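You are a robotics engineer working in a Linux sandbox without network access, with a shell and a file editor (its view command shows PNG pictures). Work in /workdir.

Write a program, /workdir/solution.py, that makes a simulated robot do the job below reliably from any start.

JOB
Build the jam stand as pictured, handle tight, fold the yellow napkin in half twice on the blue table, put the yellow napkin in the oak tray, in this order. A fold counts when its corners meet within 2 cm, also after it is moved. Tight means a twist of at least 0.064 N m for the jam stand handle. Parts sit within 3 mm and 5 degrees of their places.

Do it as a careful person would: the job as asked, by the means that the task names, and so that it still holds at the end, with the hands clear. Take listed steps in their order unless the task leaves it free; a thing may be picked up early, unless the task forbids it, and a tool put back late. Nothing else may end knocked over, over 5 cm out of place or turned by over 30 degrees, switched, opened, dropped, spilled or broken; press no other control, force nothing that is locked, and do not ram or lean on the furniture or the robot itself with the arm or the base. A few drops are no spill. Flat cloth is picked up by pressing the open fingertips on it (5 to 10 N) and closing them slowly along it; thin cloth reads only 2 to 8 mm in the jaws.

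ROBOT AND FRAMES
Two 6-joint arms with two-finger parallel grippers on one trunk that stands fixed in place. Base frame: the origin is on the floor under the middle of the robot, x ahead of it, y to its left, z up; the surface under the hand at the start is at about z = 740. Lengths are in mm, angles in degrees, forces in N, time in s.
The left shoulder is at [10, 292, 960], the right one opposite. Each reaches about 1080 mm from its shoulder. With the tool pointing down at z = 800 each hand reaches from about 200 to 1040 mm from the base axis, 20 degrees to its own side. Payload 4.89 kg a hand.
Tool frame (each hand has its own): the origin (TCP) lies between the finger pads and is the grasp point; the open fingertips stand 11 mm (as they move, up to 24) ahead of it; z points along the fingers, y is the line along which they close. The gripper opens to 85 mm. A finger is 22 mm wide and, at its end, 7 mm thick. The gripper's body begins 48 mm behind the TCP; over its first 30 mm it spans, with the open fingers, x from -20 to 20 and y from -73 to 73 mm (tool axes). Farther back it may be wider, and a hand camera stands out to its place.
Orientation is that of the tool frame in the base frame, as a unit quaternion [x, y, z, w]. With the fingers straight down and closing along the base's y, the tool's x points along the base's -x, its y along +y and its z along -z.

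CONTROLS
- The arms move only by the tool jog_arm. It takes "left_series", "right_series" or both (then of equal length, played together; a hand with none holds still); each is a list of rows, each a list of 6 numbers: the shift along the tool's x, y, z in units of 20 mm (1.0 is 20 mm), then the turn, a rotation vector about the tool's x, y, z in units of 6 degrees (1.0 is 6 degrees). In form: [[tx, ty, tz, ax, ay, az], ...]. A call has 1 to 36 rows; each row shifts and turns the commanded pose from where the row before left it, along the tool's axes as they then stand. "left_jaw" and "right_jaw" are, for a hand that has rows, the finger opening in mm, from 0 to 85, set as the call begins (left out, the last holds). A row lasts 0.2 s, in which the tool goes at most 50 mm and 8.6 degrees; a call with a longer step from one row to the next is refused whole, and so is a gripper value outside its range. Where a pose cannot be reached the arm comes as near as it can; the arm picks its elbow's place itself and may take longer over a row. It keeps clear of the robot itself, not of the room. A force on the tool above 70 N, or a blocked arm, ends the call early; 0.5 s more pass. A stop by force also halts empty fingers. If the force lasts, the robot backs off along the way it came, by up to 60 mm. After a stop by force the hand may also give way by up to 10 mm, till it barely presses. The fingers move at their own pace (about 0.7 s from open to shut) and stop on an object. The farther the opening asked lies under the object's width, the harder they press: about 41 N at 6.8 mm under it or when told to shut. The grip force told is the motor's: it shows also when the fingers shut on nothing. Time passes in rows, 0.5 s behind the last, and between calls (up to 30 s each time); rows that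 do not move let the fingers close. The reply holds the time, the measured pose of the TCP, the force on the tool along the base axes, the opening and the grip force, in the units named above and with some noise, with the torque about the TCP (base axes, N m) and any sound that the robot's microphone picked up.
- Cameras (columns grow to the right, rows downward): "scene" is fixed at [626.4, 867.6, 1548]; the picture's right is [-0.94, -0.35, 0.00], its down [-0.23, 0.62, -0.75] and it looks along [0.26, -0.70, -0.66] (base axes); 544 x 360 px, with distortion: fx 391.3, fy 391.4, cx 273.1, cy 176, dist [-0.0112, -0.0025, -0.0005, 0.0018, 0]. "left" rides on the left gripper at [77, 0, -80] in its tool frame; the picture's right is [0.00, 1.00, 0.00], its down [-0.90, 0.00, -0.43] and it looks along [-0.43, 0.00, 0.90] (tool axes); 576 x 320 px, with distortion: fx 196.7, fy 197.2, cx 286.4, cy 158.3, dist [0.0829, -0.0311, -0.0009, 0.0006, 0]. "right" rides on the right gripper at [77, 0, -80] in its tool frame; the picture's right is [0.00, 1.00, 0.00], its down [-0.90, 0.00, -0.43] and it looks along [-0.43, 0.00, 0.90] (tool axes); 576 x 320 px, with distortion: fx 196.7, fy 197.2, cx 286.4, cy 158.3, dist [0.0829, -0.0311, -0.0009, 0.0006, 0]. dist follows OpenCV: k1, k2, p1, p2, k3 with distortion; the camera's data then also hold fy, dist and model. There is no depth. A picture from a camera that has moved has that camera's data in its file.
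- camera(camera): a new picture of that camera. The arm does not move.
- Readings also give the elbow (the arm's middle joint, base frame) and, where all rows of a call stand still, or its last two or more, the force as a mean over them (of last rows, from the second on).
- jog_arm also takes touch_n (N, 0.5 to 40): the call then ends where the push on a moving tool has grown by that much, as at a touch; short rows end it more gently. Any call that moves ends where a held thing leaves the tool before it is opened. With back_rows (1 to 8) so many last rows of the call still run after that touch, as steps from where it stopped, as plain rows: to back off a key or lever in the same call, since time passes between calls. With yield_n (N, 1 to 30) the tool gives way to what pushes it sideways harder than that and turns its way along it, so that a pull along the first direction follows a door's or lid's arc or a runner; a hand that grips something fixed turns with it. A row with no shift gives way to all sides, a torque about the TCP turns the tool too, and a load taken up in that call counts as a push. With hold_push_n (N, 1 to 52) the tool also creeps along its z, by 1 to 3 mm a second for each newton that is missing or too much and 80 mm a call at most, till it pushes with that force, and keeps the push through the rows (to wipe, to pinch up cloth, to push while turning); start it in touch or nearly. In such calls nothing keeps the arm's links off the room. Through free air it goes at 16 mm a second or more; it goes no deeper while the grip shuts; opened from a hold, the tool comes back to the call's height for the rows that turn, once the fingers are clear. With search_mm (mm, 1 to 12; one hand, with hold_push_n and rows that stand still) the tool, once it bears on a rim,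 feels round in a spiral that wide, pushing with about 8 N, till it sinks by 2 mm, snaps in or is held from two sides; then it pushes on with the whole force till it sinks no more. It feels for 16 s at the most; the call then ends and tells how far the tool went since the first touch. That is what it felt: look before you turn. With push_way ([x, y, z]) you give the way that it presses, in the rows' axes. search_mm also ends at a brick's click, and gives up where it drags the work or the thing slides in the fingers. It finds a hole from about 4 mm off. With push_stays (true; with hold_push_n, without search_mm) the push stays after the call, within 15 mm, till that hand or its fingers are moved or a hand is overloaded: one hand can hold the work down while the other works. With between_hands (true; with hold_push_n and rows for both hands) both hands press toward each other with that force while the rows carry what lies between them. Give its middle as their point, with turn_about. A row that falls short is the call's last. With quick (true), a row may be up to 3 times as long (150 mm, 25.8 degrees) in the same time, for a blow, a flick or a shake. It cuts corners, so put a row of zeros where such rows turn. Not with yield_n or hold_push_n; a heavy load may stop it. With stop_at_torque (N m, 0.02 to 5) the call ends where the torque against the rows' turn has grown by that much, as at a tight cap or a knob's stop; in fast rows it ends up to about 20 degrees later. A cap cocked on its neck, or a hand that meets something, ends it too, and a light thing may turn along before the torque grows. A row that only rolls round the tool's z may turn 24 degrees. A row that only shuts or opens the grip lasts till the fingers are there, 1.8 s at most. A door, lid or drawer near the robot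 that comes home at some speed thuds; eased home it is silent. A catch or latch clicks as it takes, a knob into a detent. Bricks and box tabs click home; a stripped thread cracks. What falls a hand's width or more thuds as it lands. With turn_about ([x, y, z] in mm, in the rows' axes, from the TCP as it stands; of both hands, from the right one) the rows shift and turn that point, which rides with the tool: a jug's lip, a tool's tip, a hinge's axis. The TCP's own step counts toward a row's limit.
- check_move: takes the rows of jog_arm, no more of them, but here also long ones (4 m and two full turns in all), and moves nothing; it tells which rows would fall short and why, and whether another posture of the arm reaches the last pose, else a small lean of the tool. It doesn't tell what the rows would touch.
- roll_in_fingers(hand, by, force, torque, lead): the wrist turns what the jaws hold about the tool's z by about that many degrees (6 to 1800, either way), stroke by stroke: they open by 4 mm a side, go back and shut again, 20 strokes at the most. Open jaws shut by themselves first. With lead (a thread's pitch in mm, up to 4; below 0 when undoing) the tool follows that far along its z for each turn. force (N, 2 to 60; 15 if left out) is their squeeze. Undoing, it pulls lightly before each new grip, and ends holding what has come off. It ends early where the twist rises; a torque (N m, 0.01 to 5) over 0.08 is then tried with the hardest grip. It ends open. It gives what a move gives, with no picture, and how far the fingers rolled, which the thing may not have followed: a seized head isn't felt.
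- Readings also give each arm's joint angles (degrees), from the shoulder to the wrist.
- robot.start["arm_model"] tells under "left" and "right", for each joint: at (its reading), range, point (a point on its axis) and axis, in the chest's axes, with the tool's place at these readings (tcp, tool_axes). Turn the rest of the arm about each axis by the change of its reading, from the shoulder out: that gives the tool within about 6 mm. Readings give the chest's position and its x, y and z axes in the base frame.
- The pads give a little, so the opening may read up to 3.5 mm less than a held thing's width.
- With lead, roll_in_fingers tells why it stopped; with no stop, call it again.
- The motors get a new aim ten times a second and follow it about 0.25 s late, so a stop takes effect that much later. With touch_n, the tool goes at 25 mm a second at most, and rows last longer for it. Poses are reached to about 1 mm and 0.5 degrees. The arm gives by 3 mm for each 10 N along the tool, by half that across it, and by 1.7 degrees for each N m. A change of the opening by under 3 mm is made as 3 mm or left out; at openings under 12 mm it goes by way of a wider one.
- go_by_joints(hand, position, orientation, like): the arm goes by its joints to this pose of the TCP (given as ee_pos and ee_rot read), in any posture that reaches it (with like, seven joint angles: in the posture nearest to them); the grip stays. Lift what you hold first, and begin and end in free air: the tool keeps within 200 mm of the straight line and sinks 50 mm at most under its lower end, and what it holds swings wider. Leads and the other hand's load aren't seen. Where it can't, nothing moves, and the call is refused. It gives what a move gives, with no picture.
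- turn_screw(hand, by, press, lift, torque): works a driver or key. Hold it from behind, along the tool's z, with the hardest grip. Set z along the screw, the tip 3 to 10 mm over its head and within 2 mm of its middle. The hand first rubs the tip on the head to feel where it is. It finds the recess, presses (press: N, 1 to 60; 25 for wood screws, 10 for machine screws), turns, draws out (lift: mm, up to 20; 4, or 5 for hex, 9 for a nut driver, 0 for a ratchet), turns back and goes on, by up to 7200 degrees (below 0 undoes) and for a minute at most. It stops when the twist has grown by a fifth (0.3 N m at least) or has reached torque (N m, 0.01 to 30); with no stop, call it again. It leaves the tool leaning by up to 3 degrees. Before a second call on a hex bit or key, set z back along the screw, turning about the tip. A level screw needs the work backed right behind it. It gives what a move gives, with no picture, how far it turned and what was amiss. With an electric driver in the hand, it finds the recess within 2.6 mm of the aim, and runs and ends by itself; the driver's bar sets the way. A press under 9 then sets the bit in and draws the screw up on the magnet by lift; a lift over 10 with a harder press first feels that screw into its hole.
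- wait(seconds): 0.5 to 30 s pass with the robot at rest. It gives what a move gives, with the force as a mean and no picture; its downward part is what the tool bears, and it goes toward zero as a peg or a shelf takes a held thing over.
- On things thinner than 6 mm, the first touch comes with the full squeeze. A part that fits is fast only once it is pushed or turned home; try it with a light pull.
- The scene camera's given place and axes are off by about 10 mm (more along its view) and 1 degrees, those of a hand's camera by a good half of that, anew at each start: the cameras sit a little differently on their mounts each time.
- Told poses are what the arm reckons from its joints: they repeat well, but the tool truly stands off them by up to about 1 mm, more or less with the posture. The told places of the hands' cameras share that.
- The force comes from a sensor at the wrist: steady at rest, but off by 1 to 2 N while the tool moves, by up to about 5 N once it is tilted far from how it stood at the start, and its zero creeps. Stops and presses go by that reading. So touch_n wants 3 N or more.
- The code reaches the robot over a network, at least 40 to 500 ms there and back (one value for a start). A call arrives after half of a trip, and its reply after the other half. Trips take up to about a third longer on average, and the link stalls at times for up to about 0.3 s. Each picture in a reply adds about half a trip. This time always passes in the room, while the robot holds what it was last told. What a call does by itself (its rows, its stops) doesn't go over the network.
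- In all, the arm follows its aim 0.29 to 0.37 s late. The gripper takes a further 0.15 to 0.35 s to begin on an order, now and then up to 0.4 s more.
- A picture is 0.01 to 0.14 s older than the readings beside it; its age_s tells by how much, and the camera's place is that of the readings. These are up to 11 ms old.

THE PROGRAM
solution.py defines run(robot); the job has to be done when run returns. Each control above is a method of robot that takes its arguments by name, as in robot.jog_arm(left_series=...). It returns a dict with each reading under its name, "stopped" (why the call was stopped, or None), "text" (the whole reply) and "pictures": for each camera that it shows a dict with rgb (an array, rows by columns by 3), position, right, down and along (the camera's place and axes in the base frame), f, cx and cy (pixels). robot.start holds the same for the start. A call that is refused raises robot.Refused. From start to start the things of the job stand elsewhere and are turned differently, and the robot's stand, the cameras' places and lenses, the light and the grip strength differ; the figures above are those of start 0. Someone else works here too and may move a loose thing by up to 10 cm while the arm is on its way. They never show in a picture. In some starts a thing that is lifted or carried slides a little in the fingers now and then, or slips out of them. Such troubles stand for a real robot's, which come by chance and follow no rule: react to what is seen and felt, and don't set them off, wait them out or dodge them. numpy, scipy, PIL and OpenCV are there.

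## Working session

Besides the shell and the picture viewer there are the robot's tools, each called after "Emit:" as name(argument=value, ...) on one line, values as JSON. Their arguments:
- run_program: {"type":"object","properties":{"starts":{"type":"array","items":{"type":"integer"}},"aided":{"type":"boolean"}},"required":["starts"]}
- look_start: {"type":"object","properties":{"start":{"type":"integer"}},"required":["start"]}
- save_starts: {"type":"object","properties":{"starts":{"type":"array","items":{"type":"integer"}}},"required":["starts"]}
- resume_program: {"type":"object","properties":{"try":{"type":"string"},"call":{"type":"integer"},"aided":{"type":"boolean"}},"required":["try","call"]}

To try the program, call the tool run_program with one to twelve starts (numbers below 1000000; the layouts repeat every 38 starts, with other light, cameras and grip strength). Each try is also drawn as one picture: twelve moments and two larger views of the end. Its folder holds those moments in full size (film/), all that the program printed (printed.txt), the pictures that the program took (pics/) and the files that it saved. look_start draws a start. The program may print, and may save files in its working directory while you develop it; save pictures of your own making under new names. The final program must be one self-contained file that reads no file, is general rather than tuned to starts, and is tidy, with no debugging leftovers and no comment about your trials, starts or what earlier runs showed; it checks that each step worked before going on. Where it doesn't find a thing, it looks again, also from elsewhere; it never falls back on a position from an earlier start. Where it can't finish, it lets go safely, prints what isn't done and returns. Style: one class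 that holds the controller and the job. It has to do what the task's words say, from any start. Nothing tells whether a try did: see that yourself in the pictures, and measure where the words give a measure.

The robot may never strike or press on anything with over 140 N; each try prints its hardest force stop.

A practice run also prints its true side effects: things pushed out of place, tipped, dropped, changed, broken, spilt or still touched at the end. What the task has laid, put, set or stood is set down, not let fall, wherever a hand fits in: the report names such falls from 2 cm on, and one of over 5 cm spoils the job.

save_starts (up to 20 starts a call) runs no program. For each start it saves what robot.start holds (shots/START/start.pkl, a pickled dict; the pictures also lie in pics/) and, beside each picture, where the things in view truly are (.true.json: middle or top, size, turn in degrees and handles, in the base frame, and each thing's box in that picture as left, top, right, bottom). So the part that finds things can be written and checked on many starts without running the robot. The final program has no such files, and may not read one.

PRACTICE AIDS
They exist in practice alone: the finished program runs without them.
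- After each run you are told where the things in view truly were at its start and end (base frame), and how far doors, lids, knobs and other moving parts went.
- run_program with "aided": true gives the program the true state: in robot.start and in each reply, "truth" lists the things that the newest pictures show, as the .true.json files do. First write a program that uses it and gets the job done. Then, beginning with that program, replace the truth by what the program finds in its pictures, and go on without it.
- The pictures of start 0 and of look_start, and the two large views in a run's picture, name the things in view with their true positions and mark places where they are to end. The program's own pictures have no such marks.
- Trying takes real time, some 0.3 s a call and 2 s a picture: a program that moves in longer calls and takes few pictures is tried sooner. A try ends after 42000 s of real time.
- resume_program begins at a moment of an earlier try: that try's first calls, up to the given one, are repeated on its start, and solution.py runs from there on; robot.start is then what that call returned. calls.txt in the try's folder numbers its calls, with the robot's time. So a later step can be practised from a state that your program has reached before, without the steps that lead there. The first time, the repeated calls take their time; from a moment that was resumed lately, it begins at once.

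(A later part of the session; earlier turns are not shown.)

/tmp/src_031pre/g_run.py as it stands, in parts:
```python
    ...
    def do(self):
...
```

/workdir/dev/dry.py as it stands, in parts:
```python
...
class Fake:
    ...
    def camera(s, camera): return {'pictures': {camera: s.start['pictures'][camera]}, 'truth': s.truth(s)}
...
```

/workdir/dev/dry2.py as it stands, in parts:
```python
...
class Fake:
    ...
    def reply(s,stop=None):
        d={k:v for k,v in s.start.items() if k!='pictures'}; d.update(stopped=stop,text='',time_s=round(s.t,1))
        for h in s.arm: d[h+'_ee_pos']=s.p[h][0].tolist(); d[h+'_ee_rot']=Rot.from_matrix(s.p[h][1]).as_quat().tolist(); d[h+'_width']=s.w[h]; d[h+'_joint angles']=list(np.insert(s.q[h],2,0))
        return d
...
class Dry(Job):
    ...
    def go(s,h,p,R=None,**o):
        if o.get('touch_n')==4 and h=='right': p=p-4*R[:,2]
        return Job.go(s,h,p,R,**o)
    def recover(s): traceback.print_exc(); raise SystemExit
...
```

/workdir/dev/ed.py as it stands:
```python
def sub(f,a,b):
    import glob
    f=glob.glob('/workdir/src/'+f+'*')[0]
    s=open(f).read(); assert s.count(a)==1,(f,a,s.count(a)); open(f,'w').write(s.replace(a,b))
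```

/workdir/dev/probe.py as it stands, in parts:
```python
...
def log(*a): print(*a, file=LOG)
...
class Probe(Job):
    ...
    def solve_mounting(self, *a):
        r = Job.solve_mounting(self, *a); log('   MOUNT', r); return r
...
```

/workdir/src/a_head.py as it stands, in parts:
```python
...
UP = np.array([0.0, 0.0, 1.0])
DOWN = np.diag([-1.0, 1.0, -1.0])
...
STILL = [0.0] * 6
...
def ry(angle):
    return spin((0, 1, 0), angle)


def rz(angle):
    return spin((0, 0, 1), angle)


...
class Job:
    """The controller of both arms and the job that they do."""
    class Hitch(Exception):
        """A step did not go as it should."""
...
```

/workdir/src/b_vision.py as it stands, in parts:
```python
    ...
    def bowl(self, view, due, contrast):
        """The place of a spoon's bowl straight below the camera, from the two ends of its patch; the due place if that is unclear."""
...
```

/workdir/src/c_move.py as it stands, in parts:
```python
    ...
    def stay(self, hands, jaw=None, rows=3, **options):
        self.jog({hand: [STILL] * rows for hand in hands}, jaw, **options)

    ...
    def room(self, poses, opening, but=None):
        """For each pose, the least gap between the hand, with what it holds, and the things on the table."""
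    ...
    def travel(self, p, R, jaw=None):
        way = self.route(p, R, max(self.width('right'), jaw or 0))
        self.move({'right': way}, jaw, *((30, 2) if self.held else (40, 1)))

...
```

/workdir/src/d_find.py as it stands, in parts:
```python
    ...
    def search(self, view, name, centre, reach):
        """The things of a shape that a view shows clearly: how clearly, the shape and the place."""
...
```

```bash
cd /workdir; grep -n "def bowl\|def stance\|def foot_first" src/*.py
cd dev; cat > _e.py <<'E'
from ed import sub
sub('f_', "(self.table_edge - 2 - done, start + span * done, z + 3 + 11 * done)", "(self.table_edge - 2 + self.V[0] * done, start + (span + self.V[1]) * done, z + 3 + 11 * done)")
sub('f_', """        for hand, opening, way in (('left', 14, ((-35, 0, 0), (-50, 0, 60))), ('right', 22, ((0, 0, 30), (-40, -60, 100)))):
            self.stay([hand], jaw=opening)
""", """        for hand, opening, way in (('left', 14, self.V[2]), ('right', 22, ((0, 0, 30), (-40, -60, 100)))):
            self.peek()
            self.stay([hand], jaw=opening)
            if hand == 'left': self.peek()
""")
E
cp ../src/f_napkin.py /tmp/f_napkin_031.py; python _e.py
cat > inj3.py <<'E'
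# dev only: forced spoon drop, pot laid on its side; fold-2 variants; the napkin is done whatever became of the stand
VARIANTS = [(-1, 0, ((-35, 0, 0), (-50, 0, 60))), (3, 6, ((-35, 0, 0), (-50, 0, 60))), (1, 3, ((-8, 40, 3), (-50, 45, 60)))]
class Inj(Probe):
    drop_in = None
    def peek(self):
        got = self.robot.camera(camera='scene'); self.calls += 1
        for t in got.get('truth') or []:
            if t['name'] == 'yellow napkin': log('   PEEK', np.array(t['own_corners']).astype(int).tolist())
    def stance(self, *a):
        r = Job.stance(self, *a); log('   STANCE', a, r[0][:, 2] * 100, r[1], [(t['centre'], t['yaw'], t.get('tilt')) for t in self.truth if t['name'] == 'jam spoon']); return r
    def grip(self, name, *a):
        Probe.grip(self, name, *a)
        kind = 'pot' if name in ('marmalade', 'raspberry') else name
        self.drop_in = None
        if kind in self.drops and self.rng.random() < (1 if self.seen.get(kind) else 0.5):
            self.drops.remove(kind)
            if kind == 'spoon': self.drop_in = int(self.rng.choice([2, 3, 4, 5, 7, 9, 12])); log('INJECT drop', name, 'after rows', self.drop_in)
            else: self.topple = True
        self.seen[kind] = 1
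    topple = False
    def bring(self, *a):
        if self.topple:
            self.topple = False; log('INJECT topple')
            p, R = self.held.taken
            for _ in range(30):
                S = rz(self.rng.uniform(-60, 60)) @ ry(-52) @ DOWN; q = np.array([self.rng.uniform(760, 830), self.rng.uniform(-330, -200), 800.])
                if self.room([(q - 15 * UP, S)], 70)[0] > 4: break
            else: q = p + 8 * UP; S = ry(-52) @ DOWN
            self.travel(q + 20 * UP, S); self.go('right', q, S); self.stay(['right'], jaw=75); self.go('right', q - 60 * S[:, 2] + 30 * UP, S)
            self.held = None; raise self.Hitch('injected topple')
        return Probe.bring(self, *a)
    def jog(self, rows, jaw, **o):
        if self.held and self.drop_in is not None and 'right' in rows and 'touch_n' not in o:
            if len(rows['right']) >= self.drop_in:
                k, self.drop_in = self.drop_in, None
                Probe.jog(self, {'right': rows['right'][:k]}, jaw, **o)
                Probe.jog(self, {'right': [STILL] * 2}, self.held.width + 9)
                Probe.jog(self, {'right': [STILL] * 2}, max(self.held.width - 11, 0))
                raise self.Hitch('injected drop')
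            self.drop_in -= len(rows['right'])
        return Probe.jog(self, rows, jaw, **o)
    def build_stand(self):
        try: Probe.build_stand(self)
        except self.Hitch as e: self.recover(); print('STAND FAILED', e)
def run(robot):
    j = Inj(robot); j.rng = np.random.default_rng(int(abs(sum(robot.start['right_ee_pos'])) * 10) + int(robot.start['pictures']['scene']['rgb'].sum() % 1000))
    j.drops = [j.rng.choice(['spoon', 'spoon', 'pot'])]; j.seen = {}
    k = int(j.rng.choice([0, 1, 1, 2, 2])); j.V = VARIANTS[k]; print('variant', k, j.drops); log('VARIANT', k)
    try: j.do()
    except Exception: log('FAILED', traceback.format_exc()); print(traceback.format_exc()[-600:])
    log('END', j.reply['time_s'])
E
sed -n 1,200p dry2.py | head -90
```

```text
src/b_vision.py:191:    def bowl(self, view, due, contrast):
src/d_find.py:60:    def foot_first(self, view, name, place):
src/d_find.py:120:    def stance(self, carrier, offset):
"""kinematic dry run with vision replaced by a simple world"""
import sys, os, pickle, json, glob, traceback, numpy as np
sys.path.insert(0,'/workdir/dev')
exec(open('/workdir/dev/h.py').read())
from kin import Arm
Rot=Rotation
def truth(n):
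    T={}
    for f in sorted(glob.glob(f'/workdir/shots/{n}/pics/*.true.json')):
        d=json.load(open(f)); d=d if isinstance(d,list) else d['things']
        for t in d: T[t['name'],str(t.get('centre',t.get('top')))]=t
    return list(T.values())
class Fake:
    class Refused(Exception): pass
    def __init__(s,n):
        s.start=pickle.load(open(f'/workdir/shots/{n}/start.pkl','rb')); s.k=0; s.t=0; s.n=n
        s.arm={h:Arm(s.start,h) for h in HANDS}; s.q={h:s.arm[h].q0.copy() for h in s.arm}; s.w={h:85 for h in HANDS}
        s.p={h:(np.array(s.start[h+'_ee_pos'],float),Rot.from_quat(s.start[h+'_ee_rot']).as_matrix()) for h in s.arm}
    def reply(s,stop=None):
        d={k:v for k,v in s.start.items() if k!='pictures'}; d.update(stopped=stop,text='',time_s=round(s.t,1))
        for h in s.arm: d[h+'_ee_pos']=s.p[h][0].tolist(); d[h+'_ee_rot']=Rot.from_matrix(s.p[h][1]).as_quat().tolist(); d[h+'_width']=s.w[h]; d[h+'_joint angles']=list(np.insert(s.q[h],2,0))
        return d
    def roll_in_fingers(s,**a): s.t+=95; s.w['right']=36; return s.reply('the twist at the wrist rose to the torque asked for')
    def jog_arm(s,**a):
        json.dumps(a); s.k+=1; n=max(len(a.get(h+'_series',[])) for h in s.arm); s.t+=.2*n+.8; bad={}; near=1e9
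        f,names=sys._getframe(),[]
        while f: names.append(f.f_code.co_name); (f.f_code.co_name=='grip' and s.__dict__.update(gw=f.f_locals['width'])); f=f.f_back
        for h in HANDS:
            if h+'_jaw' in a:
                s.w[h]=a[h+'_jaw']
                if 'grip' in names: s.w[h]=s.gw
                elif a[h+'_jaw']==0: s.w[h]=2.6
                elif a[h+'_jaw']==25 and 'tighten_handle' in names: s.w[h]=28
        s.zmax=0
        if 'grip' in names: s.zg=s.p['right'][0][2]
        for i in range(n):
            W={}; s.zmax=max(s.zmax,s.p['right'][0][2])
            for h in s.arm:
                if h+'_series' in a:
                    r=np.array(a[h+'_series'][i]); assert np.linalg.norm(r[:3])<2.5 and np.linalg.norm(r[3:])<8.6/6
                    p,R=s.p[h]; s.p[h]=p+R@r[:3]*20,R@Rot.from_rotvec(r[3:]*6,degrees=True).as_matrix()
                    q,ok=s.arm[h].ik(*s.p[h],s.q[h]); lim=(q<s.arm[h].lim[:,0])|(q>s.arm[h].lim[:,1]); jump=np.abs(q-s.q[h]).max(); s.q[h]=q
                    if not ok or lim.any() or q[2]<6 or jump>28: bad.setdefault(h,(i,n,ok,lim.any(),s.p[h][0].round(),q.round(),round(jump)))
                x,R,P,A=s.arm[h].fk(s.q[h]); W[h]=np.vstack([np.linspace(P[j],P[j+1],6) for j in range(2,5)]+[np.linspace(P[5],x-90*R[:,2],5)])
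                low=W[h][W[h][:,0]>560][:,2].min(initial=1e9)
                if low<800: bad.setdefault(h+'low',(i,round(low)))
            near=min(near,np.linalg.norm(W['left'][:,None]-W['right'][None],axis=2).min())
        if 'grip' in names: s.zs=[]
        if 'bring' in names and os.environ.get('Z'): print('   carry',round(s.zmax-s.zg))
        if bad or near<150: print(s.n,'call',s.k,'<'.join(x for x in names[1:-3] if x not in('send','jog','move','go','persist')),bad,'near',round(near))
        return s.reply()
class Dry(Job):
    def world(s,T,shift=(0,0)):
        s.W={n:true(T,n) for n in list(s.loose)+['tray']}
        if not s.W['block']: s.W['block']=[np.mean(true(T,'spoon'),0)]
        for n in s.W:
            for p in s.W[n]: p[2]=740; p[3]=wrap(p[3],SHAPES[n].period or 360)
        for p in s.W['lying handle']:
            if np.sin(np.radians(p[3]))>0: p[3]=wrap(p[3]+180,360)
        s.W['base'][0][:2]+=shift; s.stage=0; s.folds=0
    def look(s,h): s.robot.t+=.3; return None
    def solve_mounting(s,*a): return np.zeros(6)
    def find_table_edge(s,v): return 602
    def cloth(s,views,centre,z=742):
        if s.crest is not None: return SimpleNamespace(centre=np.r_[centre[:2],742.],yaw=0,size=np.array([180,180.]),whole=True,points=None)
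        return SimpleNamespace(centre=np.array([835,25,742.]),yaw=7,size=np.array([357,347.]),whole=True,points=None)
    def hems(s,n,point,yaw):
        if s.crest is None: return -175,175
        s.stage+=1; return (-150,200) if s.stage==1 else (25,200)
    def refine(s,view,name,guess,**o): return np.array(guess),1,1
    def note_seated(s,view,c,seat):
        if sys._getframe(1).f_code.co_name=='fit_part': s.riders[c].append(seat)
    def search(s,view,name,centre,reach): return [(1,name,p.copy()) for p in s.W[name]]
    def grip(s,name,foot,axes,width,source):
        Job.grip(s,name,foot,axes,width,source)
        if source!='block': s.W[source]=[p for p in s.W[source] if apart(p,s.pose('right')[0])>35]
    def release(s):
        if sys._getframe(1).f_code.co_name=='put_aside':
            n=s.held.name; p,R=s.pose('right'); c=p+R@(s.held.foot+LYING[n].middle*s.held.axes[:,2]); a=R@s.held.axes[:,2]
            form=n if a[2]>.7 else 'lying '+n
            s.W[form]=[np.r_[c[:2],740,np.degrees(np.arctan2(a[1],a[0]))]]; print('   put',form,s.W[form][0].round(),end=''); 
        Job.release(s)
    def touch_down(s,p,R,above,below): Job.touch_down(s,p,R,above,0); return 0
    def go(s,h,p,R=None,**o):
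        if o.get('touch_n')==4 and h=='right': p=p-4*R[:,2]
        return Job.go(s,h,p,R,**o)
    def recover(s): traceback.print_exc(); raise SystemExit
if __name__=='__main__':
    import time
    for n in map(int,sys.argv[1:]):
```

```bash
cd /workdir/dev; python - <<'E'
s=open('dry2.py').read()
s=s.replace("    def solve_mounting(s,*a)","    V=(1, 3, ((-8, 40, 3), (-50, 45, 60)))\n    def peek(s): pass\n    def bowl(s,view,due,c): return due+np.array(eval(os.environ.get('B','(0,0,0,0)')))*(c=='tint')\n    def solve_mounting(s,*a)")
open('dry2.py','w').write(s)
E
python dry2.py 14 23 3 2>&1 | tail; B="(8,-6,0,40)" python dry2.py 14 23 2>&1 | tail; cd ..; cat src/[a-y]_*.py dev/probe.py dev/inj3.py > solution.py; python -m py_compile solution.py
```

```text
   put lying handle [ 804. -453.  740.  -90.]The jam stand is built, and the napkin lies folded in the tray.
14 time 520 calls 154 cpu 17
The jam stand is built, and the napkin lies folded in the tray.
23 time 486 calls 140 cpu 4
The jam stand is built, and the napkin lies folded in the tray.
3 time 481 calls 140 cpu 7
   put lying handle [ 804. -453.  740.  -90.]The jam stand is built, and the napkin lies folded in the tray.
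14 time 520 calls 154 cpu 22
The jam stand is built, and the napkin lies folded in the tray.
23 time 485 calls 140 cpu 7
```

Emit:
run_program(starts=[1002,1003,1012,1013,1014,1015,1016,1017,1018,1019,1020,1021], aided=true)

```text
start 1002: the program ran to its end; ended at 706 s after 255 calls; force stops 0; side effects: none; picture: runs/032_start1002/film.png
truly, at the start (base frame, mm): jam stand base middle [679.0, -344.0, 755.0], turned -82.0 degrees; marmalade pot middle [793.0, -217.0, 770.0], turned -98.0 degrees; jam pot lid middle [948.0, -251.0, 754.0], turned -58.0 degrees; raspberry jam pot middle [788.0, -316.0, 770.0], turned -92.0 degrees; jam pot lid middle [950.0, -341.0, 754.0], turned -105.0 degrees; jam spoon middle [873.0, -445.0, 804.0], turned -107.0 degrees; jam spoon middle [922.0, -460.0, 804.0], turned -107.0 degrees; jam stand handle middle [1070.0, -228.0, 751.0], turned -163.0 degrees; yellow napkin middle [835.0, 25.0, 741.0], its own corners [[637.0, 177.0, 741.0], [679.0, -172.0, 741.0], [1034.0, -129.0, 741.0], [991.0, 221.0, 741.0]], 99% lying open; blue table top [960.0, 20.0, 740.0], turned -90.0 degrees; napkin tray top [941.0, 431.0, 745.0], turned -82.0 degrees; spoon block middle [897.0, -453.0, 751.0], turned -107.0 degrees
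truly, at the end (base frame, mm): jam stand base middle [679.0, -344.0, 755.0], turned -83.0 degrees; marmalade pot middle [672.0, -291.0, 783.0], turned -135.0 degrees; jam pot lid middle [673.0, -291.0, 821.0], turned -96.0 degrees; raspberry jam pot middle [686.0, -397.0, 783.0], turned -26.0 degrees; jam pot lid middle [686.0, -396.0, 821.0], turned -38.0 degrees; jam spoon middle [710.0, -339.0, 804.0], turned -83.0 degrees; jam spoon middle [647.0, -348.0, 804.0], turned -70.0 degrees; jam stand handle middle [679.0, -344.0, 820.0], turned -115.0 degrees; yellow napkin middle [939.0, 442.0, 747.0], its own corners [[1013.0, 540.0, 747.0], [1003.0, 538.0, 747.0], [1003.0, 538.0, 750.0], [1013.0, 541.0, 746.0]], 26% lying open; blue table top [960.0, 20.0, 740.0], turned -90.0 degrees; napkin tray top [941.0, 431.0, 745.0], turned -82.0 degrees; spoon block middle [896.0, -452.0, 751.0], turned -107.0 degrees
variant 2 [np.str_('spoon')]
The jam stand is built, and the napkin lies folded in the tray.

start 1003: the program ran to its end; ended at 708 s after 256 calls; force stops 0; side effects: none; picture: runs/032_start1003/film.png
truly, at the start (base frame, mm): jam stand base middle [682.0, -312.0, 755.0], turned -96.0 degrees; marmalade pot middle [802.0, -239.0, 770.0], turned -105.0 degrees; jam pot lid middle [896.0, -269.0, 754.0], turned -99.0 degrees; raspberry jam pot middle [788.0, -327.0, 770.0], turned -90.0 degrees; jam pot lid middle [889.0, -356.0, 754.0], turned -68.0 degrees; jam spoon middle [740.0, -459.0, 804.0], turned -78.0 degrees; jam spoon middle [791.0, -448.0, 804.0], turned -78.0 degrees; jam stand handle middle [1001.0, -247.0, 751.0], turned -144.0 degrees; yellow napkin middle [835.0, 25.0, 741.0], its own corners [[637.0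, 177.0, 741.0], [679.0, -172.0, 741.0], [1034.0, -129.0, 741.0], [991.0, 221.0, 741.0]], 99% lying open; blue table top [960.0, 20.0, 740.0], turned -90.0 degrees; napkin tray top [900.0, 374.0, 745.0], turned -95.0 degrees; spoon block middle [766.0, -453.0, 751.0], turned -78.0 degrees
truly, at the end (base frame, mm): jam stand base middle [678.0, -311.0, 755.0], turned -95.0 degrees; marmalade pot middle [683.0, -258.0, 783.0], turned -155.0 degrees; jam pot lid middle [672.0, -364.0, 821.0], turned -59.0 degrees; raspberry jam pot middle [673.0, -364.0, 783.0], turned -49.0 degrees; jam pot lid middle [682.0, -258.0, 821.0], turned -118.0 degrees; jam spoon middle [710.0, -314.0, 804.0], turned -95.0 degrees; jam spoon middle [646.0, -308.0, 804.0], turned 84.0 degrees; jam stand handle middle [678.0, -311.0, 820.0], turned -40.0 degrees; yellow napkin middle [895.0, 386.0, 748.0], its own corners [[989.0, 462.0, 747.0], [982.0, 462.0, 748.0], [983.0, 462.0, 751.0], [990.0, 463.0, 746.0]], 26% lying open; blue table top [960.0, 20.0, 740.0], turned -90.0 degrees; napkin tray top [900.0, 374.0, 745.0], turned -95.0 degrees; spoon block middle [766.0, -455.0, 751.0], turned -80.0 degrees; oak tray middle [900.0, 374.0, 757.0], turned -95.0 degrees
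variant 0 [np.str_('spoon')]
The jam stand is built, and the napkin lies folded in the tray.

start 1012: the program ran to its end; ended at 678 s after 274 calls; force stops 0; side effects: none; picture: runs/032_start1012/film.png
truly, at the start (base frame, mm): jam stand base middle [676.0, -272.0, 755.0], turned -89.0 degrees; marmalade pot middle [817.0, -197.0, 770.0], turned -103.0 degrees; jam pot lid middle [920.0, -274.0, 754.0], turned -124.0 degrees; raspberry jam pot middle [780.0, -317.0, 770.0], turned -84.0 degrees; jam pot lid middle [947.0, -402.0, 754.0], turned -105.0 degrees; jam spoon middle [801.0, -457.0, 804.0], turned -104.0 degrees; jam spoon middle [852.0, -469.0, 804.0], turned -104.0 degrees; jam stand handle middle [1067.0, -205.0, 751.0], turned 175.0 degrees; yellow napkin middle [835.0, 25.0, 741.0], its own corners [[637.0, 177.0, 741.0], [679.0, -172.0, 741.0], [1034.0, -129.0, 741.0], [991.0, 221.0, 741.0]], 99% lying open; blue table top [960.0, 20.0, 740.0], turned -90.0 degrees; napkin tray top [902.0, 364.0, 745.0], turned -87.0 degrees; spoon block middle [827.0, -463.0, 751.0], turned -104.0 degrees
truly, at the end (base frame, mm): jam stand base middle [676.0, -273.0, 755.0], turned -89.0 degrees; marmalade pot middle [675.0, -220.0, 783.0], turned -146.0 degrees; jam pot lid middle [676.0, -220.0, 821.0], turned -167.0 degrees; raspberry jam pot middle [678.0, -326.0, 783.0], turned -37.0 degrees; jam pot lid middle [678.0, -326.0, 821.0], turned -74.0 degrees; jam spoon middle [708.0, -272.0, 804.0], turned -88.0 degrees; jam spoon middle [644.0, -274.0, 804.0], turned -90.0 degrees; jam stand handle middle [676.0, -273.0, 820.0], turned -62.0 degrees; yellow napkin middle [895.0, 375.0, 748.0], its own corners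 [[978.0, 465.0, 746.0], [980.0, 457.0, 748.0], [979.0, 457.0, 749.0], [977.0, 467.0, 746.0]], 26% lying open; blue table top [960.0, 20.0, 740.0], turned -90.0 degrees; napkin tray top [902.0, 364.0, 745.0], turned -87.0 degrees; spoon block middle [828.0, -461.0, 751.0], turned -103.0 degrees; oak tray middle [902.0, 364.0, 757.0], turned -87.0 degrees
variant 2 [np.str_('spoon')]
The jam stand is built, and the napkin lies folded in the tray.

start 1013: the program ran to its end; ended at 539 s after 217 calls; force stops 0; side effects: none; picture: runs/032_start1013/film.png
truly, at the start (base frame, mm): jam stand base middle [688.0, -285.0, 755.0], turned -86.0 degrees; marmalade pot middle [848.0, -191.0, 770.0], turned -78.0 degrees; jam pot lid middle [950.0, -192.0, 754.0], turned -118.0 degrees; raspberry jam pot middle [785.0, -313.0, 770.0], turned -89.0 degrees; jam pot lid middle [953.0, -389.0, 754.0], turned -76.0 degrees; jam spoon middle [760.0, -450.0, 804.0], turned -67.0 degrees; jam spoon middle [808.0, -430.0, 804.0], turned -67.0 degrees; jam stand handle middle [1042.0, -276.0, 751.0], turned 175.0 degrees; yellow napkin middle [835.0, 25.0, 741.0], its own corners [[637.0, 177.0, 741.0], [679.0, -172.0, 741.0], [1034.0, -129.0, 741.0], [991.0, 221.0, 741.0]], 99% lying open; blue table top [960.0, 20.0, 740.0], turned -90.0 degrees; napkin tray top [910.0, 413.0, 745.0], turned -83.0 degrees; spoon block middle [784.0, -440.0, 751.0], turned -67.0 degrees
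truly, at the end (base frame, mm): jam stand base middle [688.0, -285.0, 755.0], turned -86.0 degrees; marmalade pot middle [685.0, -232.0, 783.0], turned -155.0 degrees; jam pot lid middle [685.0, -232.0, 821.0], turned 171.0 degrees; raspberry jam pot middle [692.0, -339.0, 783.0], turned -40.0 degrees; jam pot lid middle [693.0, -338.0, 821.0], turned -27.0 degrees; jam spoon middle [720.0, -283.0, 804.0], turned -86.0 degrees; jam spoon middle [656.0, -288.0, 804.0], turned -86.0 degrees; jam stand handle middle [688.0, -285.0, 820.0], turned -41.0 degrees; yellow napkin middle [907.0, 424.0, 747.0], its own corners [[985.0, 519.0, 747.0], [977.0, 518.0, 748.0], [978.0, 517.0, 750.0], [985.0, 520.0, 746.0]], 26% lying open; blue table top [960.0, 20.0, 740.0], turned -90.0 degrees; napkin tray top [910.0, 413.0, 745.0], turned -83.0 degrees; spoon block middle [784.0, -440.0, 751.0], turned -67.0 degrees; oak tray middle [910.0, 413.0, 757.0], turned -83.0 degrees
variant 2 [np.str_('pot')]
The jam stand is built, and the napkin lies folded in the tray.

start 1014: the program ran to its end; ended at 663 s after 274 calls; force stops 0; side effects: none; picture: runs/032_start1014/film.png
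truly, at the start (base frame, mm): jam stand base middle [701.0, -286.0, 755.0], turned -88.0 degrees; marmalade pot middle [842.0, -196.0, 770.0], turned -85.0 degrees; jam pot lid middle [914.0, -285.0, 754.0], turned -86.0 degrees; raspberry jam pot middle [798.0, -344.0, 770.0], turned -88.0 degrees; jam pot lid middle [899.0, -364.0, 754.0], turned -90.0 degrees; jam spoon middle [783.0, -450.0, 804.0], turned -83.0 degrees; jam spoon middle [835.0, -444.0, 804.0], turned -83.0 degrees; jam stand handle middle [986.0, -272.0, 751.0], turned -167.0 degrees; yellow napkin middle [835.0, 25.0, 741.0], its own corners [[637.0, 177.0, 741.0], [679.0, -172.0, 741.0], [1034.0, -129.0, 741.0], [991.0, 221.0, 741.0]], 99% lying open; blue table top [960.0, 20.0, 740.0], turned -90.0 degrees; napkin tray top [919.0, 419.0, 745.0], turned -107.0 degrees; spoon block middle [809.0, -447.0, 751.0], turned -83.0 degrees
truly, at the end (base frame, mm): jam stand base middle [701.0, -287.0, 755.0], turned -89.0 degrees; marmalade pot middle [700.0, -233.0, 783.0], turned -128.0 degrees; jam pot lid middle [703.0, -341.0, 821.0], turned -40.0 degrees; raspberry jam pot middle [703.0, -341.0, 783.0], turned -42.0 degrees; jam pot lid middle [700.0, -234.0, 821.0], turned -132.0 degrees; jam spoon middle [732.0, -286.0, 804.0], turned -89.0 degrees; jam spoon middle [669.0, -288.0, 804.0], turned -89.0 degrees; jam stand handle middle [701.0, -287.0, 820.0], turned -31.0 degrees; yellow napkin middle [921.0, 428.0, 748.0], its own corners [[1029.0, 487.0, 747.0], [1017.0, 491.0, 748.0], [1018.0, 490.0, 751.0], [1031.0, 488.0, 746.0]], 26% lying open; blue table top [960.0, 20.0, 740.0], turned -90.0 degrees; napkin tray top [919.0, 419.0, 745.0], turned -107.0 degrees; spoon block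 middle [811.0, -447.0, 751.0], turned -83.0 degrees
variant 2 [np.str_('spoon')]
The jam stand is built, and the napkin lies folded in the tray.

start 1015: the program ran to its end; ended at 659 s after 247 calls; force stops 0; side effects: none; picture: runs/032_start1015/film.png
truly, at the start (base frame, mm): jam stand base middle [664.0, -319.0, 755.0], turned -91.0 degrees; marmalade pot middle [786.0, -247.0, 770.0], turned -85.0 degrees; jam pot lid middle [885.0, -192.0, 754.0], turned -109.0 degrees; raspberry jam pot middle [789.0, -335.0, 770.0], turned -77.0 degrees; jam pot lid middle [880.0, -304.0, 754.0], turned -95.0 degrees; jam spoon middle [826.0, -436.0, 804.0], turned -98.0 degrees; jam spoon middle [878.0, -443.0, 804.0], turned -98.0 degrees; jam stand handle middle [979.0, -317.0, 751.0], turned -148.0 degrees; yellow napkin middle [835.0, 25.0, 741.0], its own corners [[637.0, 177.0, 741.0], [679.0, -172.0, 741.0], [1034.0, -129.0, 741.0], [991.0, 221.0, 741.0]], 99% lying open; blue table top [960.0, 20.0, 740.0], turned -90.0 degrees; napkin tray top [932.0, 404.0, 745.0], turned -89.0 degrees; spoon block middle [852.0, -440.0, 751.0], turned -98.0 degrees
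truly, at the end (base frame, mm): jam stand base middle [665.0, -319.0, 755.0], turned -91.0 degrees; marmalade pot middle [667.0, -266.0, 783.0], turned -131.0 degrees; jam pot lid middle [664.0, -372.0, 821.0], turned -67.0 degrees; raspberry jam pot middle [664.0, -372.0, 783.0], turned -33.0 degrees; jam pot lid middle [666.0, -266.0, 821.0], turned -141.0 degrees; jam spoon middle [854.0, -440.0, 808.0], turned -98.0 degrees; jam spoon middle [885.0, -444.0, 804.0], turned -98.0 degrees; jam stand handle middle [665.0, -319.0, 820.0], turned -35.0 degrees; yellow napkin middle [933.0, 415.0, 748.0], its own corners [[1018.0, 499.0, 747.0], [1016.0, 497.0, 748.0], [1016.0, 496.0, 752.0], [1019.0, 499.0, 746.0]], 25% lying open; blue table top [960.0, 20.0, 740.0], turned -90.0 degrees; napkin tray top [932.0, 404.0, 745.0], turned -89.0 degrees; spoon block middle [852.0, -440.0, 751.0], turned -98.0 degrees
variant 1 [np.str_('spoon')]
STAND FAILED the spoon is not in the jaws
The jam stand is built, and the napkin lies folded in the tray.

start 1016: the program ran to its end; ended at 958 s after 318 calls; force stops 0; side effects: none; picture: runs/032_start1016/film.png
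truly, at the start (base frame, mm): jam stand base middle [675.0, -317.0, 755.0], turned -93.0 degrees; marmalade pot middle [851.0, -198.0, 770.0], turned -97.0 degrees; jam pot lid middle [870.0, -289.0, 754.0], turned -89.0 degrees; raspberry jam pot middle [773.0, -346.0, 770.0], turned -88.0 degrees; jam pot lid middle [949.0, -334.0, 754.0], turned -87.0 degrees; jam spoon middle [810.0, -446.0, 804.0], turned -108.0 degrees; jam spoon middle [860.0, -462.0, 804.0], turned -108.0 degrees; jam stand handle middle [1017.0, -272.0, 751.0], turned -171.0 degrees; yellow napkin middle [835.0, 25.0, 741.0], its own corners [[637.0, 177.0, 741.0], [679.0, -172.0, 741.0], [1034.0, -129.0, 741.0], [991.0, 221.0, 741.0]], 99% lying open; blue table top [960.0, 20.0, 740.0], turned -90.0 degrees; napkin tray top [904.0, 393.0, 745.0], turned -100.0 degrees; oak tray middle [904.0, 393.0, 757.0], turned -100.0 degrees; spoon block middle [835.0, -454.0, 751.0], turned -108.0 degrees
truly, at the end (base frame, mm): jam stand base middle [675.0, -317.0, 755.0], turned -94.0 degrees; marmalade pot middle [679.0, -264.0, 783.0], turned -146.0 degrees; jam pot lid middle [678.0, -264.0, 821.0], turned -138.0 degrees; raspberry jam pot middle [672.0, -370.0, 783.0], turned -45.0 degrees; jam pot lid middle [672.0, -369.0, 821.0], turned -49.0 degrees; jam spoon middle [755.0, -382.0, 798.0], turned -99.0 degrees; jam spoon middle [707.0, -319.0, 804.0], turned -94.0 degrees; jam stand handle middle [675.0, -317.0, 820.0], turned -37.0 degrees; yellow napkin middle [897.0, 410.0, 748.0], its own corners [[991.0, 482.0, 747.0], [997.0, 469.0, 747.0], [997.0, 470.0, 750.0], [993.0, 483.0, 746.0]], 26% lying open; blue table top [960.0, 20.0, 740.0], turned -90.0 degrees; napkin tray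 top [904.0, 393.0, 745.0], turned -100.0 degrees; spoon block middle [835.0, -454.0, 751.0], turned -108.0 degrees; oak tray middle [904.0, 393.0, 757.0], turned -100.0 degrees
variant 1 [np.str_('spoon')]
STAND FAILED not found: spoon
The jam stand is built, and the napkin lies folded in the tray.

start 1017: the program ran to its end; ended at 531 s after 227 calls; force stops 0; side effects: none; picture: runs/032_start1017/film.png
truly, at the start (base frame, mm): jam stand base middle [681.0, -335.0, 755.0], turned -99.0 degrees; marmalade pot middle [822.0, -193.0, 770.0], turned -104.0 degrees; jam pot lid middle [901.0, -289.0, 754.0], turned -106.0 degrees; raspberry jam pot middle [806.0, -305.0, 770.0], turned -93.0 degrees; jam pot lid middle [938.0, -411.0, 754.0], turned -113.0 degrees; jam spoon middle [788.0, -445.0, 804.0], turned -75.0 degrees; jam spoon middle [839.0, -432.0, 804.0], turned -75.0 degrees; jam stand handle middle [1039.0, -230.0, 751.0], turned 161.0 degrees; yellow napkin middle [835.0, 25.0, 741.0], its own corners [[637.0, 177.0, 741.0], [679.0, -172.0, 741.0], [1034.0, -129.0, 741.0], [991.0, 221.0, 741.0]], 99% lying open; blue table top [960.0, 20.0, 740.0], turned -90.0 degrees; napkin tray top [879.0, 435.0, 745.0], turned -81.0 degrees; spoon block middle [814.0, -439.0, 751.0], turned -75.0 degrees
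truly, at the end (base frame, mm): jam stand base middle [680.0, -335.0, 755.0], turned -100.0 degrees; marmalade pot middle [689.0, -283.0, 783.0], turned -159.0 degrees; jam pot lid middle [690.0, -283.0, 821.0], turned -161.0 degrees; raspberry jam pot middle [671.0, -389.0, 783.0], turned -134.0 degrees; jam pot lid middle [671.0, -388.0, 821.0], turned -78.0 degrees; jam spoon middle [711.0, -341.0, 804.0], turned -100.0 degrees; jam spoon middle [648.0, -330.0, 804.0], turned -100.0 degrees; jam stand handle middle [680.0, -335.0, 820.0], turned -38.0 degrees; yellow napkin middle [870.0, 451.0, 747.0], its own corners [[949.0, 545.0, 747.0], [942.0, 544.0, 748.0], [942.0, 544.0, 749.0], [949.0, 546.0, 746.0]], 25% lying open; blue table top [960.0, 20.0, 740.0], turned -90.0 degrees; napkin tray top [879.0, 435.0, 745.0], turned -81.0 degrees; spoon block middle [813.0, -439.0, 751.0], turned -75.0 degrees; oak tray middle [879.0, 435.0, 757.0], turned -81.0 degrees
variant 1 [np.str_('pot')]
The jam stand is built, and the napkin lies folded in the tray.

start 1018: the program ran to its end; ended at 773 s after 265 calls; force stops 0; side effects: none; picture: runs/032_start1018/film.png
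truly, at the start (base frame, mm): jam stand base middle [679.0, -302.0, 755.0], turned -93.0 degrees; marmalade pot middle [800.0, -234.0, 770.0], turned -84.0 degrees; jam pot lid middle [897.0, -285.0, 754.0], turned -109.0 degrees; raspberry jam pot middle [803.0, -331.0, 770.0], turned -84.0 degrees; jam pot lid middle [951.0, -395.0, 754.0], turned -92.0 degrees; jam spoon middle [797.0, -455.0, 804.0], turned -74.0 degrees; jam spoon middle [847.0, -441.0, 804.0], turned -74.0 degrees; jam stand handle middle [1028.0, -241.0, 751.0], turned -151.0 degrees; yellow napkin middle [835.0, 25.0, 741.0], its own corners [[637.0, 177.0, 741.0], [679.0, -172.0, 741.0], [1034.0, -129.0, 741.0], [991.0, 221.0, 741.0]], 99% lying open; blue table top [960.0, 20.0, 740.0], turned -90.0 degrees; napkin tray top [918.0, 399.0, 745.0], turned -106.0 degrees; spoon block middle [822.0, -448.0, 751.0], turned -74.0 degrees; oak tray middle [918.0, 399.0, 757.0], turned -106.0 degrees
truly, at the end (base frame, mm): jam stand base middle [678.0, -302.0, 755.0], turned -93.0 degrees; marmalade pot middle [682.0, -249.0, 783.0], turned -132.0 degrees; jam pot lid middle [682.0, -249.0, 821.0], turned -158.0 degrees; raspberry jam pot middle [675.0, -356.0, 783.0], turned -42.0 degrees; jam pot lid middle [676.0, -355.0, 821.0], turned -66.0 degrees; jam spoon middle [765.0, -405.0, 798.0], turned -81.0 degrees; jam spoon middle [847.0, -441.0, 804.0], turned -74.0 degrees; jam stand handle middle [678.0, -302.0, 820.0], turned -50.0 degrees; yellow napkin middle [918.0, 405.0, 747.0], its own corners [[1026.0, 461.0, 747.0], [1016.0, 466.0, 747.0], [1017.0, 465.0, 749.0], [1026.0, 461.0, 746.0]], 26% lying open; blue table top [960.0, 20.0, 740.0], turned -90.0 degrees; napkin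 tray top [918.0, 399.0, 745.0], turned -106.0 degrees; spoon block middle [822.0, -448.0, 751.0], turned -74.0 degrees
variant 0 [np.str_('spoon')]
STAND FAILED not found: spoon
The jam stand is built, and the napkin lies folded in the tray.

start 1019: the program ran to its end; ended at 578 s after 250 calls; force stops 0; side effects: none; picture: runs/032_start1019/film.png
truly, at the start (base frame, mm): jam stand base middle [682.0, -317.0, 755.0], turned -95.0 degrees; marmalade pot middle [799.0, -213.0, 770.0], turned -93.0 degrees; jam pot lid middle [893.0, -269.0, 754.0], turned -84.0 degrees; raspberry jam pot middle [785.0, -324.0, 770.0], turned -101.0 degrees; jam pot lid middle [961.0, -383.0, 754.0], turned -111.0 degrees; jam spoon middle [866.0, -470.0, 804.0], turned -82.0 degrees; jam spoon middle [918.0, -463.0, 804.0], turned -82.0 degrees; jam stand handle middle [1032.0, -249.0, 751.0], turned 152.0 degrees; yellow napkin middle [835.0, 25.0, 741.0], its own corners [[637.0, 177.0, 741.0], [679.0, -172.0, 741.0], [1034.0, -129.0, 741.0], [991.0, 221.0, 741.0]], 99% lying open; blue table top [960.0, 20.0, 740.0], turned -90.0 degrees; napkin tray top [880.0, 383.0, 745.0], turned -83.0 degrees; spoon block middle [892.0, -466.0, 751.0], turned -82.0 degrees
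truly, at the end (base frame, mm): jam stand base middle [681.0, -318.0, 755.0], turned -95.0 degrees; marmalade pot middle [685.0, -265.0, 783.0], turned -143.0 degrees; jam pot lid middle [685.0, -265.0, 821.0], turned -136.0 degrees; raspberry jam pot middle [676.0, -371.0, 783.0], turned -61.0 degrees; jam pot lid middle [675.0, -371.0, 821.0], turned -42.0 degrees; jam spoon middle [712.0, -321.0, 804.0], turned -97.0 degrees; jam spoon middle [648.0, -315.0, 804.0], turned -95.0 degrees; jam stand handle middle [681.0, -318.0, 820.0], turned -26.0 degrees; yellow napkin middle [871.0, 393.0, 747.0], its own corners [[954.0, 485.0, 746.0], [943.0, 485.0, 747.0], [942.0, 485.0, 749.0], [953.0, 485.0, 746.0]], 25% lying open; blue table top [960.0, 20.0, 740.0], turned -90.0 degrees; napkin tray top [880.0, 383.0, 745.0], turned -83.0 degrees; oak tray middle [880.0, 383.0, 757.0], turned -83.0 degrees; spoon block middle [885.0, -469.0, 751.0], turned -80.0 degrees
variant 0 [np.str_('spoon')]
The jam stand is built, and the napkin lies folded in the tray.

start 1020: the program ran to its end; ended at 581 s after 262 calls; force stops 0; side effects: none; picture: runs/032_start1020/film.png
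truly, at the start (base frame, mm): jam stand base middle [697.0, -280.0, 755.0], turned -86.0 degrees; marmalade pot middle [875.0, -188.0, 770.0], turned -95.0 degrees; jam pot lid middle [880.0, -280.0, 754.0], turned -90.0 degrees; raspberry jam pot middle [808.0, -302.0, 770.0], turned -92.0 degrees; jam pot lid middle [938.0, -398.0, 754.0], turned -104.0 degrees; jam spoon middle [738.0, -450.0, 804.0], turned -91.0 degrees; jam spoon middle [790.0, -451.0, 804.0], turned -91.0 degrees; jam stand handle middle [967.0, -279.0, 751.0], turned -154.0 degrees; yellow napkin middle [835.0, 25.0, 741.0], its own corners [[637.0, 177.0, 741.0], [679.0, -172.0, 741.0], [1034.0, -129.0, 741.0], [991.0, 221.0, 741.0]], 99% lying open; blue table top [960.0, 20.0, 740.0], turned -90.0 degrees; napkin tray top [810.0, 402.0, 745.0], turned -82.0 degrees; spoon block middle [764.0, -450.0, 751.0], turned -91.0 degrees; oak tray middle [810.0, 402.0, 757.0], turned -82.0 degrees
truly, at the end (base frame, mm): jam stand base middle [697.0, -281.0, 755.0], turned -86.0 degrees; marmalade pot middle [693.0, -228.0, 783.0], turned -135.0 degrees; jam pot lid middle [693.0, -228.0, 821.0], turned -131.0 degrees; raspberry jam pot middle [699.0, -334.0, 783.0], turned -43.0 degrees; jam pot lid middle [700.0, -334.0, 821.0], turned -54.0 degrees; jam spoon middle [728.0, -279.0, 804.0], turned -87.0 degrees; jam spoon middle [665.0, -283.0, 804.0], turned -84.0 degrees; jam stand handle middle [697.0, -281.0, 820.0], turned -29.0 degrees; yellow napkin middle [798.0, 418.0, 747.0], its own corners [[879.0, 508.0, 746.0], [878.0, 507.0, 747.0], [878.0, 507.0, 749.0], [878.0, 510.0, 746.0]], 25% lying open; blue table top [960.0, 20.0, 740.0], turned -90.0 degrees; napkin tray top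 [810.0, 402.0, 745.0], turned -82.0 degrees; spoon block middle [763.0, -452.0, 751.0], turned -92.0 degrees; oak tray middle [810.0, 402.0, 757.0], turned -82.0 degrees
variant 1 [np.str_('spoon')]
The jam stand is built, and the napkin lies folded in the tray.

start 1021: the program ran to its end; ended at 737 s after 261 calls; force stops 0; side effects: none; picture: runs/032_start1021/film.png
truly, at the start (base frame, mm): jam stand base middle [683.0, -275.0, 755.0], turned -88.0 degrees; marmalade pot middle [807.0, -204.0, 770.0], turned -94.0 degrees; jam pot lid middle [954.0, -267.0, 754.0], turned -53.0 degrees; raspberry jam pot middle [794.0, -284.0, 770.0], turned -83.0 degrees; jam pot lid middle [928.0, -368.0, 754.0], turned -88.0 degrees; jam spoon middle [817.0, -450.0, 804.0], turned -104.0 degrees; jam spoon middle [868.0, -463.0, 804.0], turned -104.0 degrees; jam stand handle middle [1044.0, -214.0, 751.0], turned -159.0 degrees; yellow napkin middle [835.0, 25.0, 741.0], its own corners [[637.0, 177.0, 741.0], [679.0, -172.0, 741.0], [1034.0, -129.0, 741.0], [991.0, 221.0, 741.0]], 99% lying open; blue table top [960.0, 20.0, 740.0], turned -90.0 degrees; napkin tray top [913.0, 417.0, 745.0], turned -91.0 degrees; spoon block middle [843.0, -456.0, 751.0], turned -104.0 degrees
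truly, at the end (base frame, mm): jam stand base middle [683.0, -275.0, 755.0], turned -89.0 degrees; marmalade pot middle [682.0, -222.0, 783.0], turned -123.0 degrees; jam pot lid middle [685.0, -329.0, 821.0], turned -10.0 degrees; raspberry jam pot middle [685.0, -329.0, 783.0], turned -38.0 degrees; jam pot lid middle [683.0, -222.0, 821.0], turned -132.0 degrees; jam spoon middle [839.0, -456.0, 809.0], turned -104.0 degrees; jam spoon middle [868.0, -463.0, 804.0], turned -104.0 degrees; jam stand handle middle [683.0, -275.0, 820.0], turned -63.0 degrees; yellow napkin middle [906.0, 426.0, 747.0], its own corners [[997.0, 508.0, 747.0], [989.0, 508.0, 748.0], [988.0, 507.0, 750.0], [998.0, 510.0, 746.0]], 26% lying open; blue table top [960.0, 20.0, 740.0], turned -90.0 degrees; napkin tray top [913.0, 417.0, 745.0], turned -91.0 degrees; spoon block middle [843.0, -456.0, 751.0], turned -104.0 degrees
variant 2 [np.str_('spoon')]
STAND FAILED not found: spoon
The jam stand is built, and the napkin lies folded in the tray.
```

```bash
cd /workdir
cd dev; cat > nap13.py <<'E'
import sys,glob,re,numpy as np,ast
rows=[]
for d in sorted(glob.glob(f'../runs/{sys.argv[1]}_start*')):
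    L=open(d+'/log.txt').read().split('\n'); v=[l for l in L if l.startswith('VARIANT')][0]
    C=[np.array(ast.literal_eval(re.search(r'\[\[.*\]\]',l).group())) for l in L if 'PEEK' in l or 'NAP ' in l]
    C=[c for c in C if np.linalg.norm(c[0]-c[1])<60]
    pre=[c for c in C if c[0,0]<650]; post=[c for c in C if c[0,0]>650]
    sp=lambda c:max(np.linalg.norm(a-b) for a in c for b in c)
    rows.append((v,d[-4:],' | '.join('A%d,%d,%d B%d,%d,%d'%(*(c[0]-(600,200,740)),*(c[1]-(600,200,740))) for c in pre[:4]),'spread %.0f -> %.0f'%(sp(pre[-1]),sp(post[-1]) if post else -1)))
for r in sorted(rows): print(*r)
E
python nap13.py 032
```

```text
VARIANT 0 1003 A-16,4,-2 B-17,-1,19 | A-16,4,-4 B-18,-1,13 | A-16,4,-3 B-18,0,-2 | A-16,4,-3 B-18,0,-2 spread 5 -> 9
VARIANT 0 1018 A-14,12,-2 B-19,-1,20 | A-14,12,-2 B-22,-1,15 | A-14,13,-3 B-21,2,-5 | A-14,13,-3 B-21,2,-5 spread 14 -> 11
VARIANT 0 1019 A-16,10,-2 B-17,-4,20 | A-15,10,-3 B-19,-4,14 | A-15,10,-2 B-20,-2,-2 | A-15,10,-2 B-20,-3,-2 spread 13 -> 12
VARIANT 1 1015 A-16,7,-2 B-13,6,21 | A-16,7,-3 B-15,6,15 | A-16,7,-2 B-16,7,-1 | A-16,7,-2 B-16,7,-1 spread 3 -> 7
VARIANT 1 1016 A-17,-4,-1 B-11,3,17 | A-17,-4,-6 B-15,1,13 | A-20,-4,-3 B-16,1,-1 | A-20,-4,-4 B-16,1,-1 spread 8 -> 15
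VARIANT 1 1017 A-16,14,-3 B-16,4,20 | A-15,14,-6 B-18,4,15 | A-16,14,-4 B-18,6,-2 | A-16,14,-4 B-18,6,-3 spread 8 -> 8
VARIANT 1 1020 A-16,6,-2 B-13,4,19 | A-16,6,-5 B-15,4,14 | A-16,6,-3 B-16,5,-1 | A-16,6,-3 B-16,5,-1 spread 2 -> 4
VARIANT 2 1002 A-15,11,-2 B-17,0,20 | A-15,11,-2 B-18,0,15 | A-15,11,-3 B-19,2,-2 | A-15,11,-3 B-19,2,-2 spread 11 -> 11
VARIANT 2 1012 A-20,-2,-4 B-12,-2,19 | A-20,-2,-3 B-15,-2,14 | A-20,-2,-2 B-15,0,1 | A-20,-2,-2 B-15,0,1 spread 7 -> 11
VARIANT 2 1013 A-18,12,-4 B-17,2,21 | A-18,12,-4 B-20,2,15 | A-18,12,-5 B-19,6,-4 | A-18,12,-5 B-19,5,-4 spread 8 -> 9
VARIANT 2 1014 A-16,12,-2 B-17,-1,19 | A-15,12,-4 B-19,-1,14 | A-15,12,-3 B-19,1,-2 | A-15,12,-3 B-19,1,-2 spread 12 -> 14
VARIANT 2 1021 A-18,11,-4 B-19,0,22 | A-18,11,-4 B-21,0,17 | A-17,11,-5 B-20,3,-4 | A-17,11,-5 B-20,3,-4 spread 11 -> 11
```

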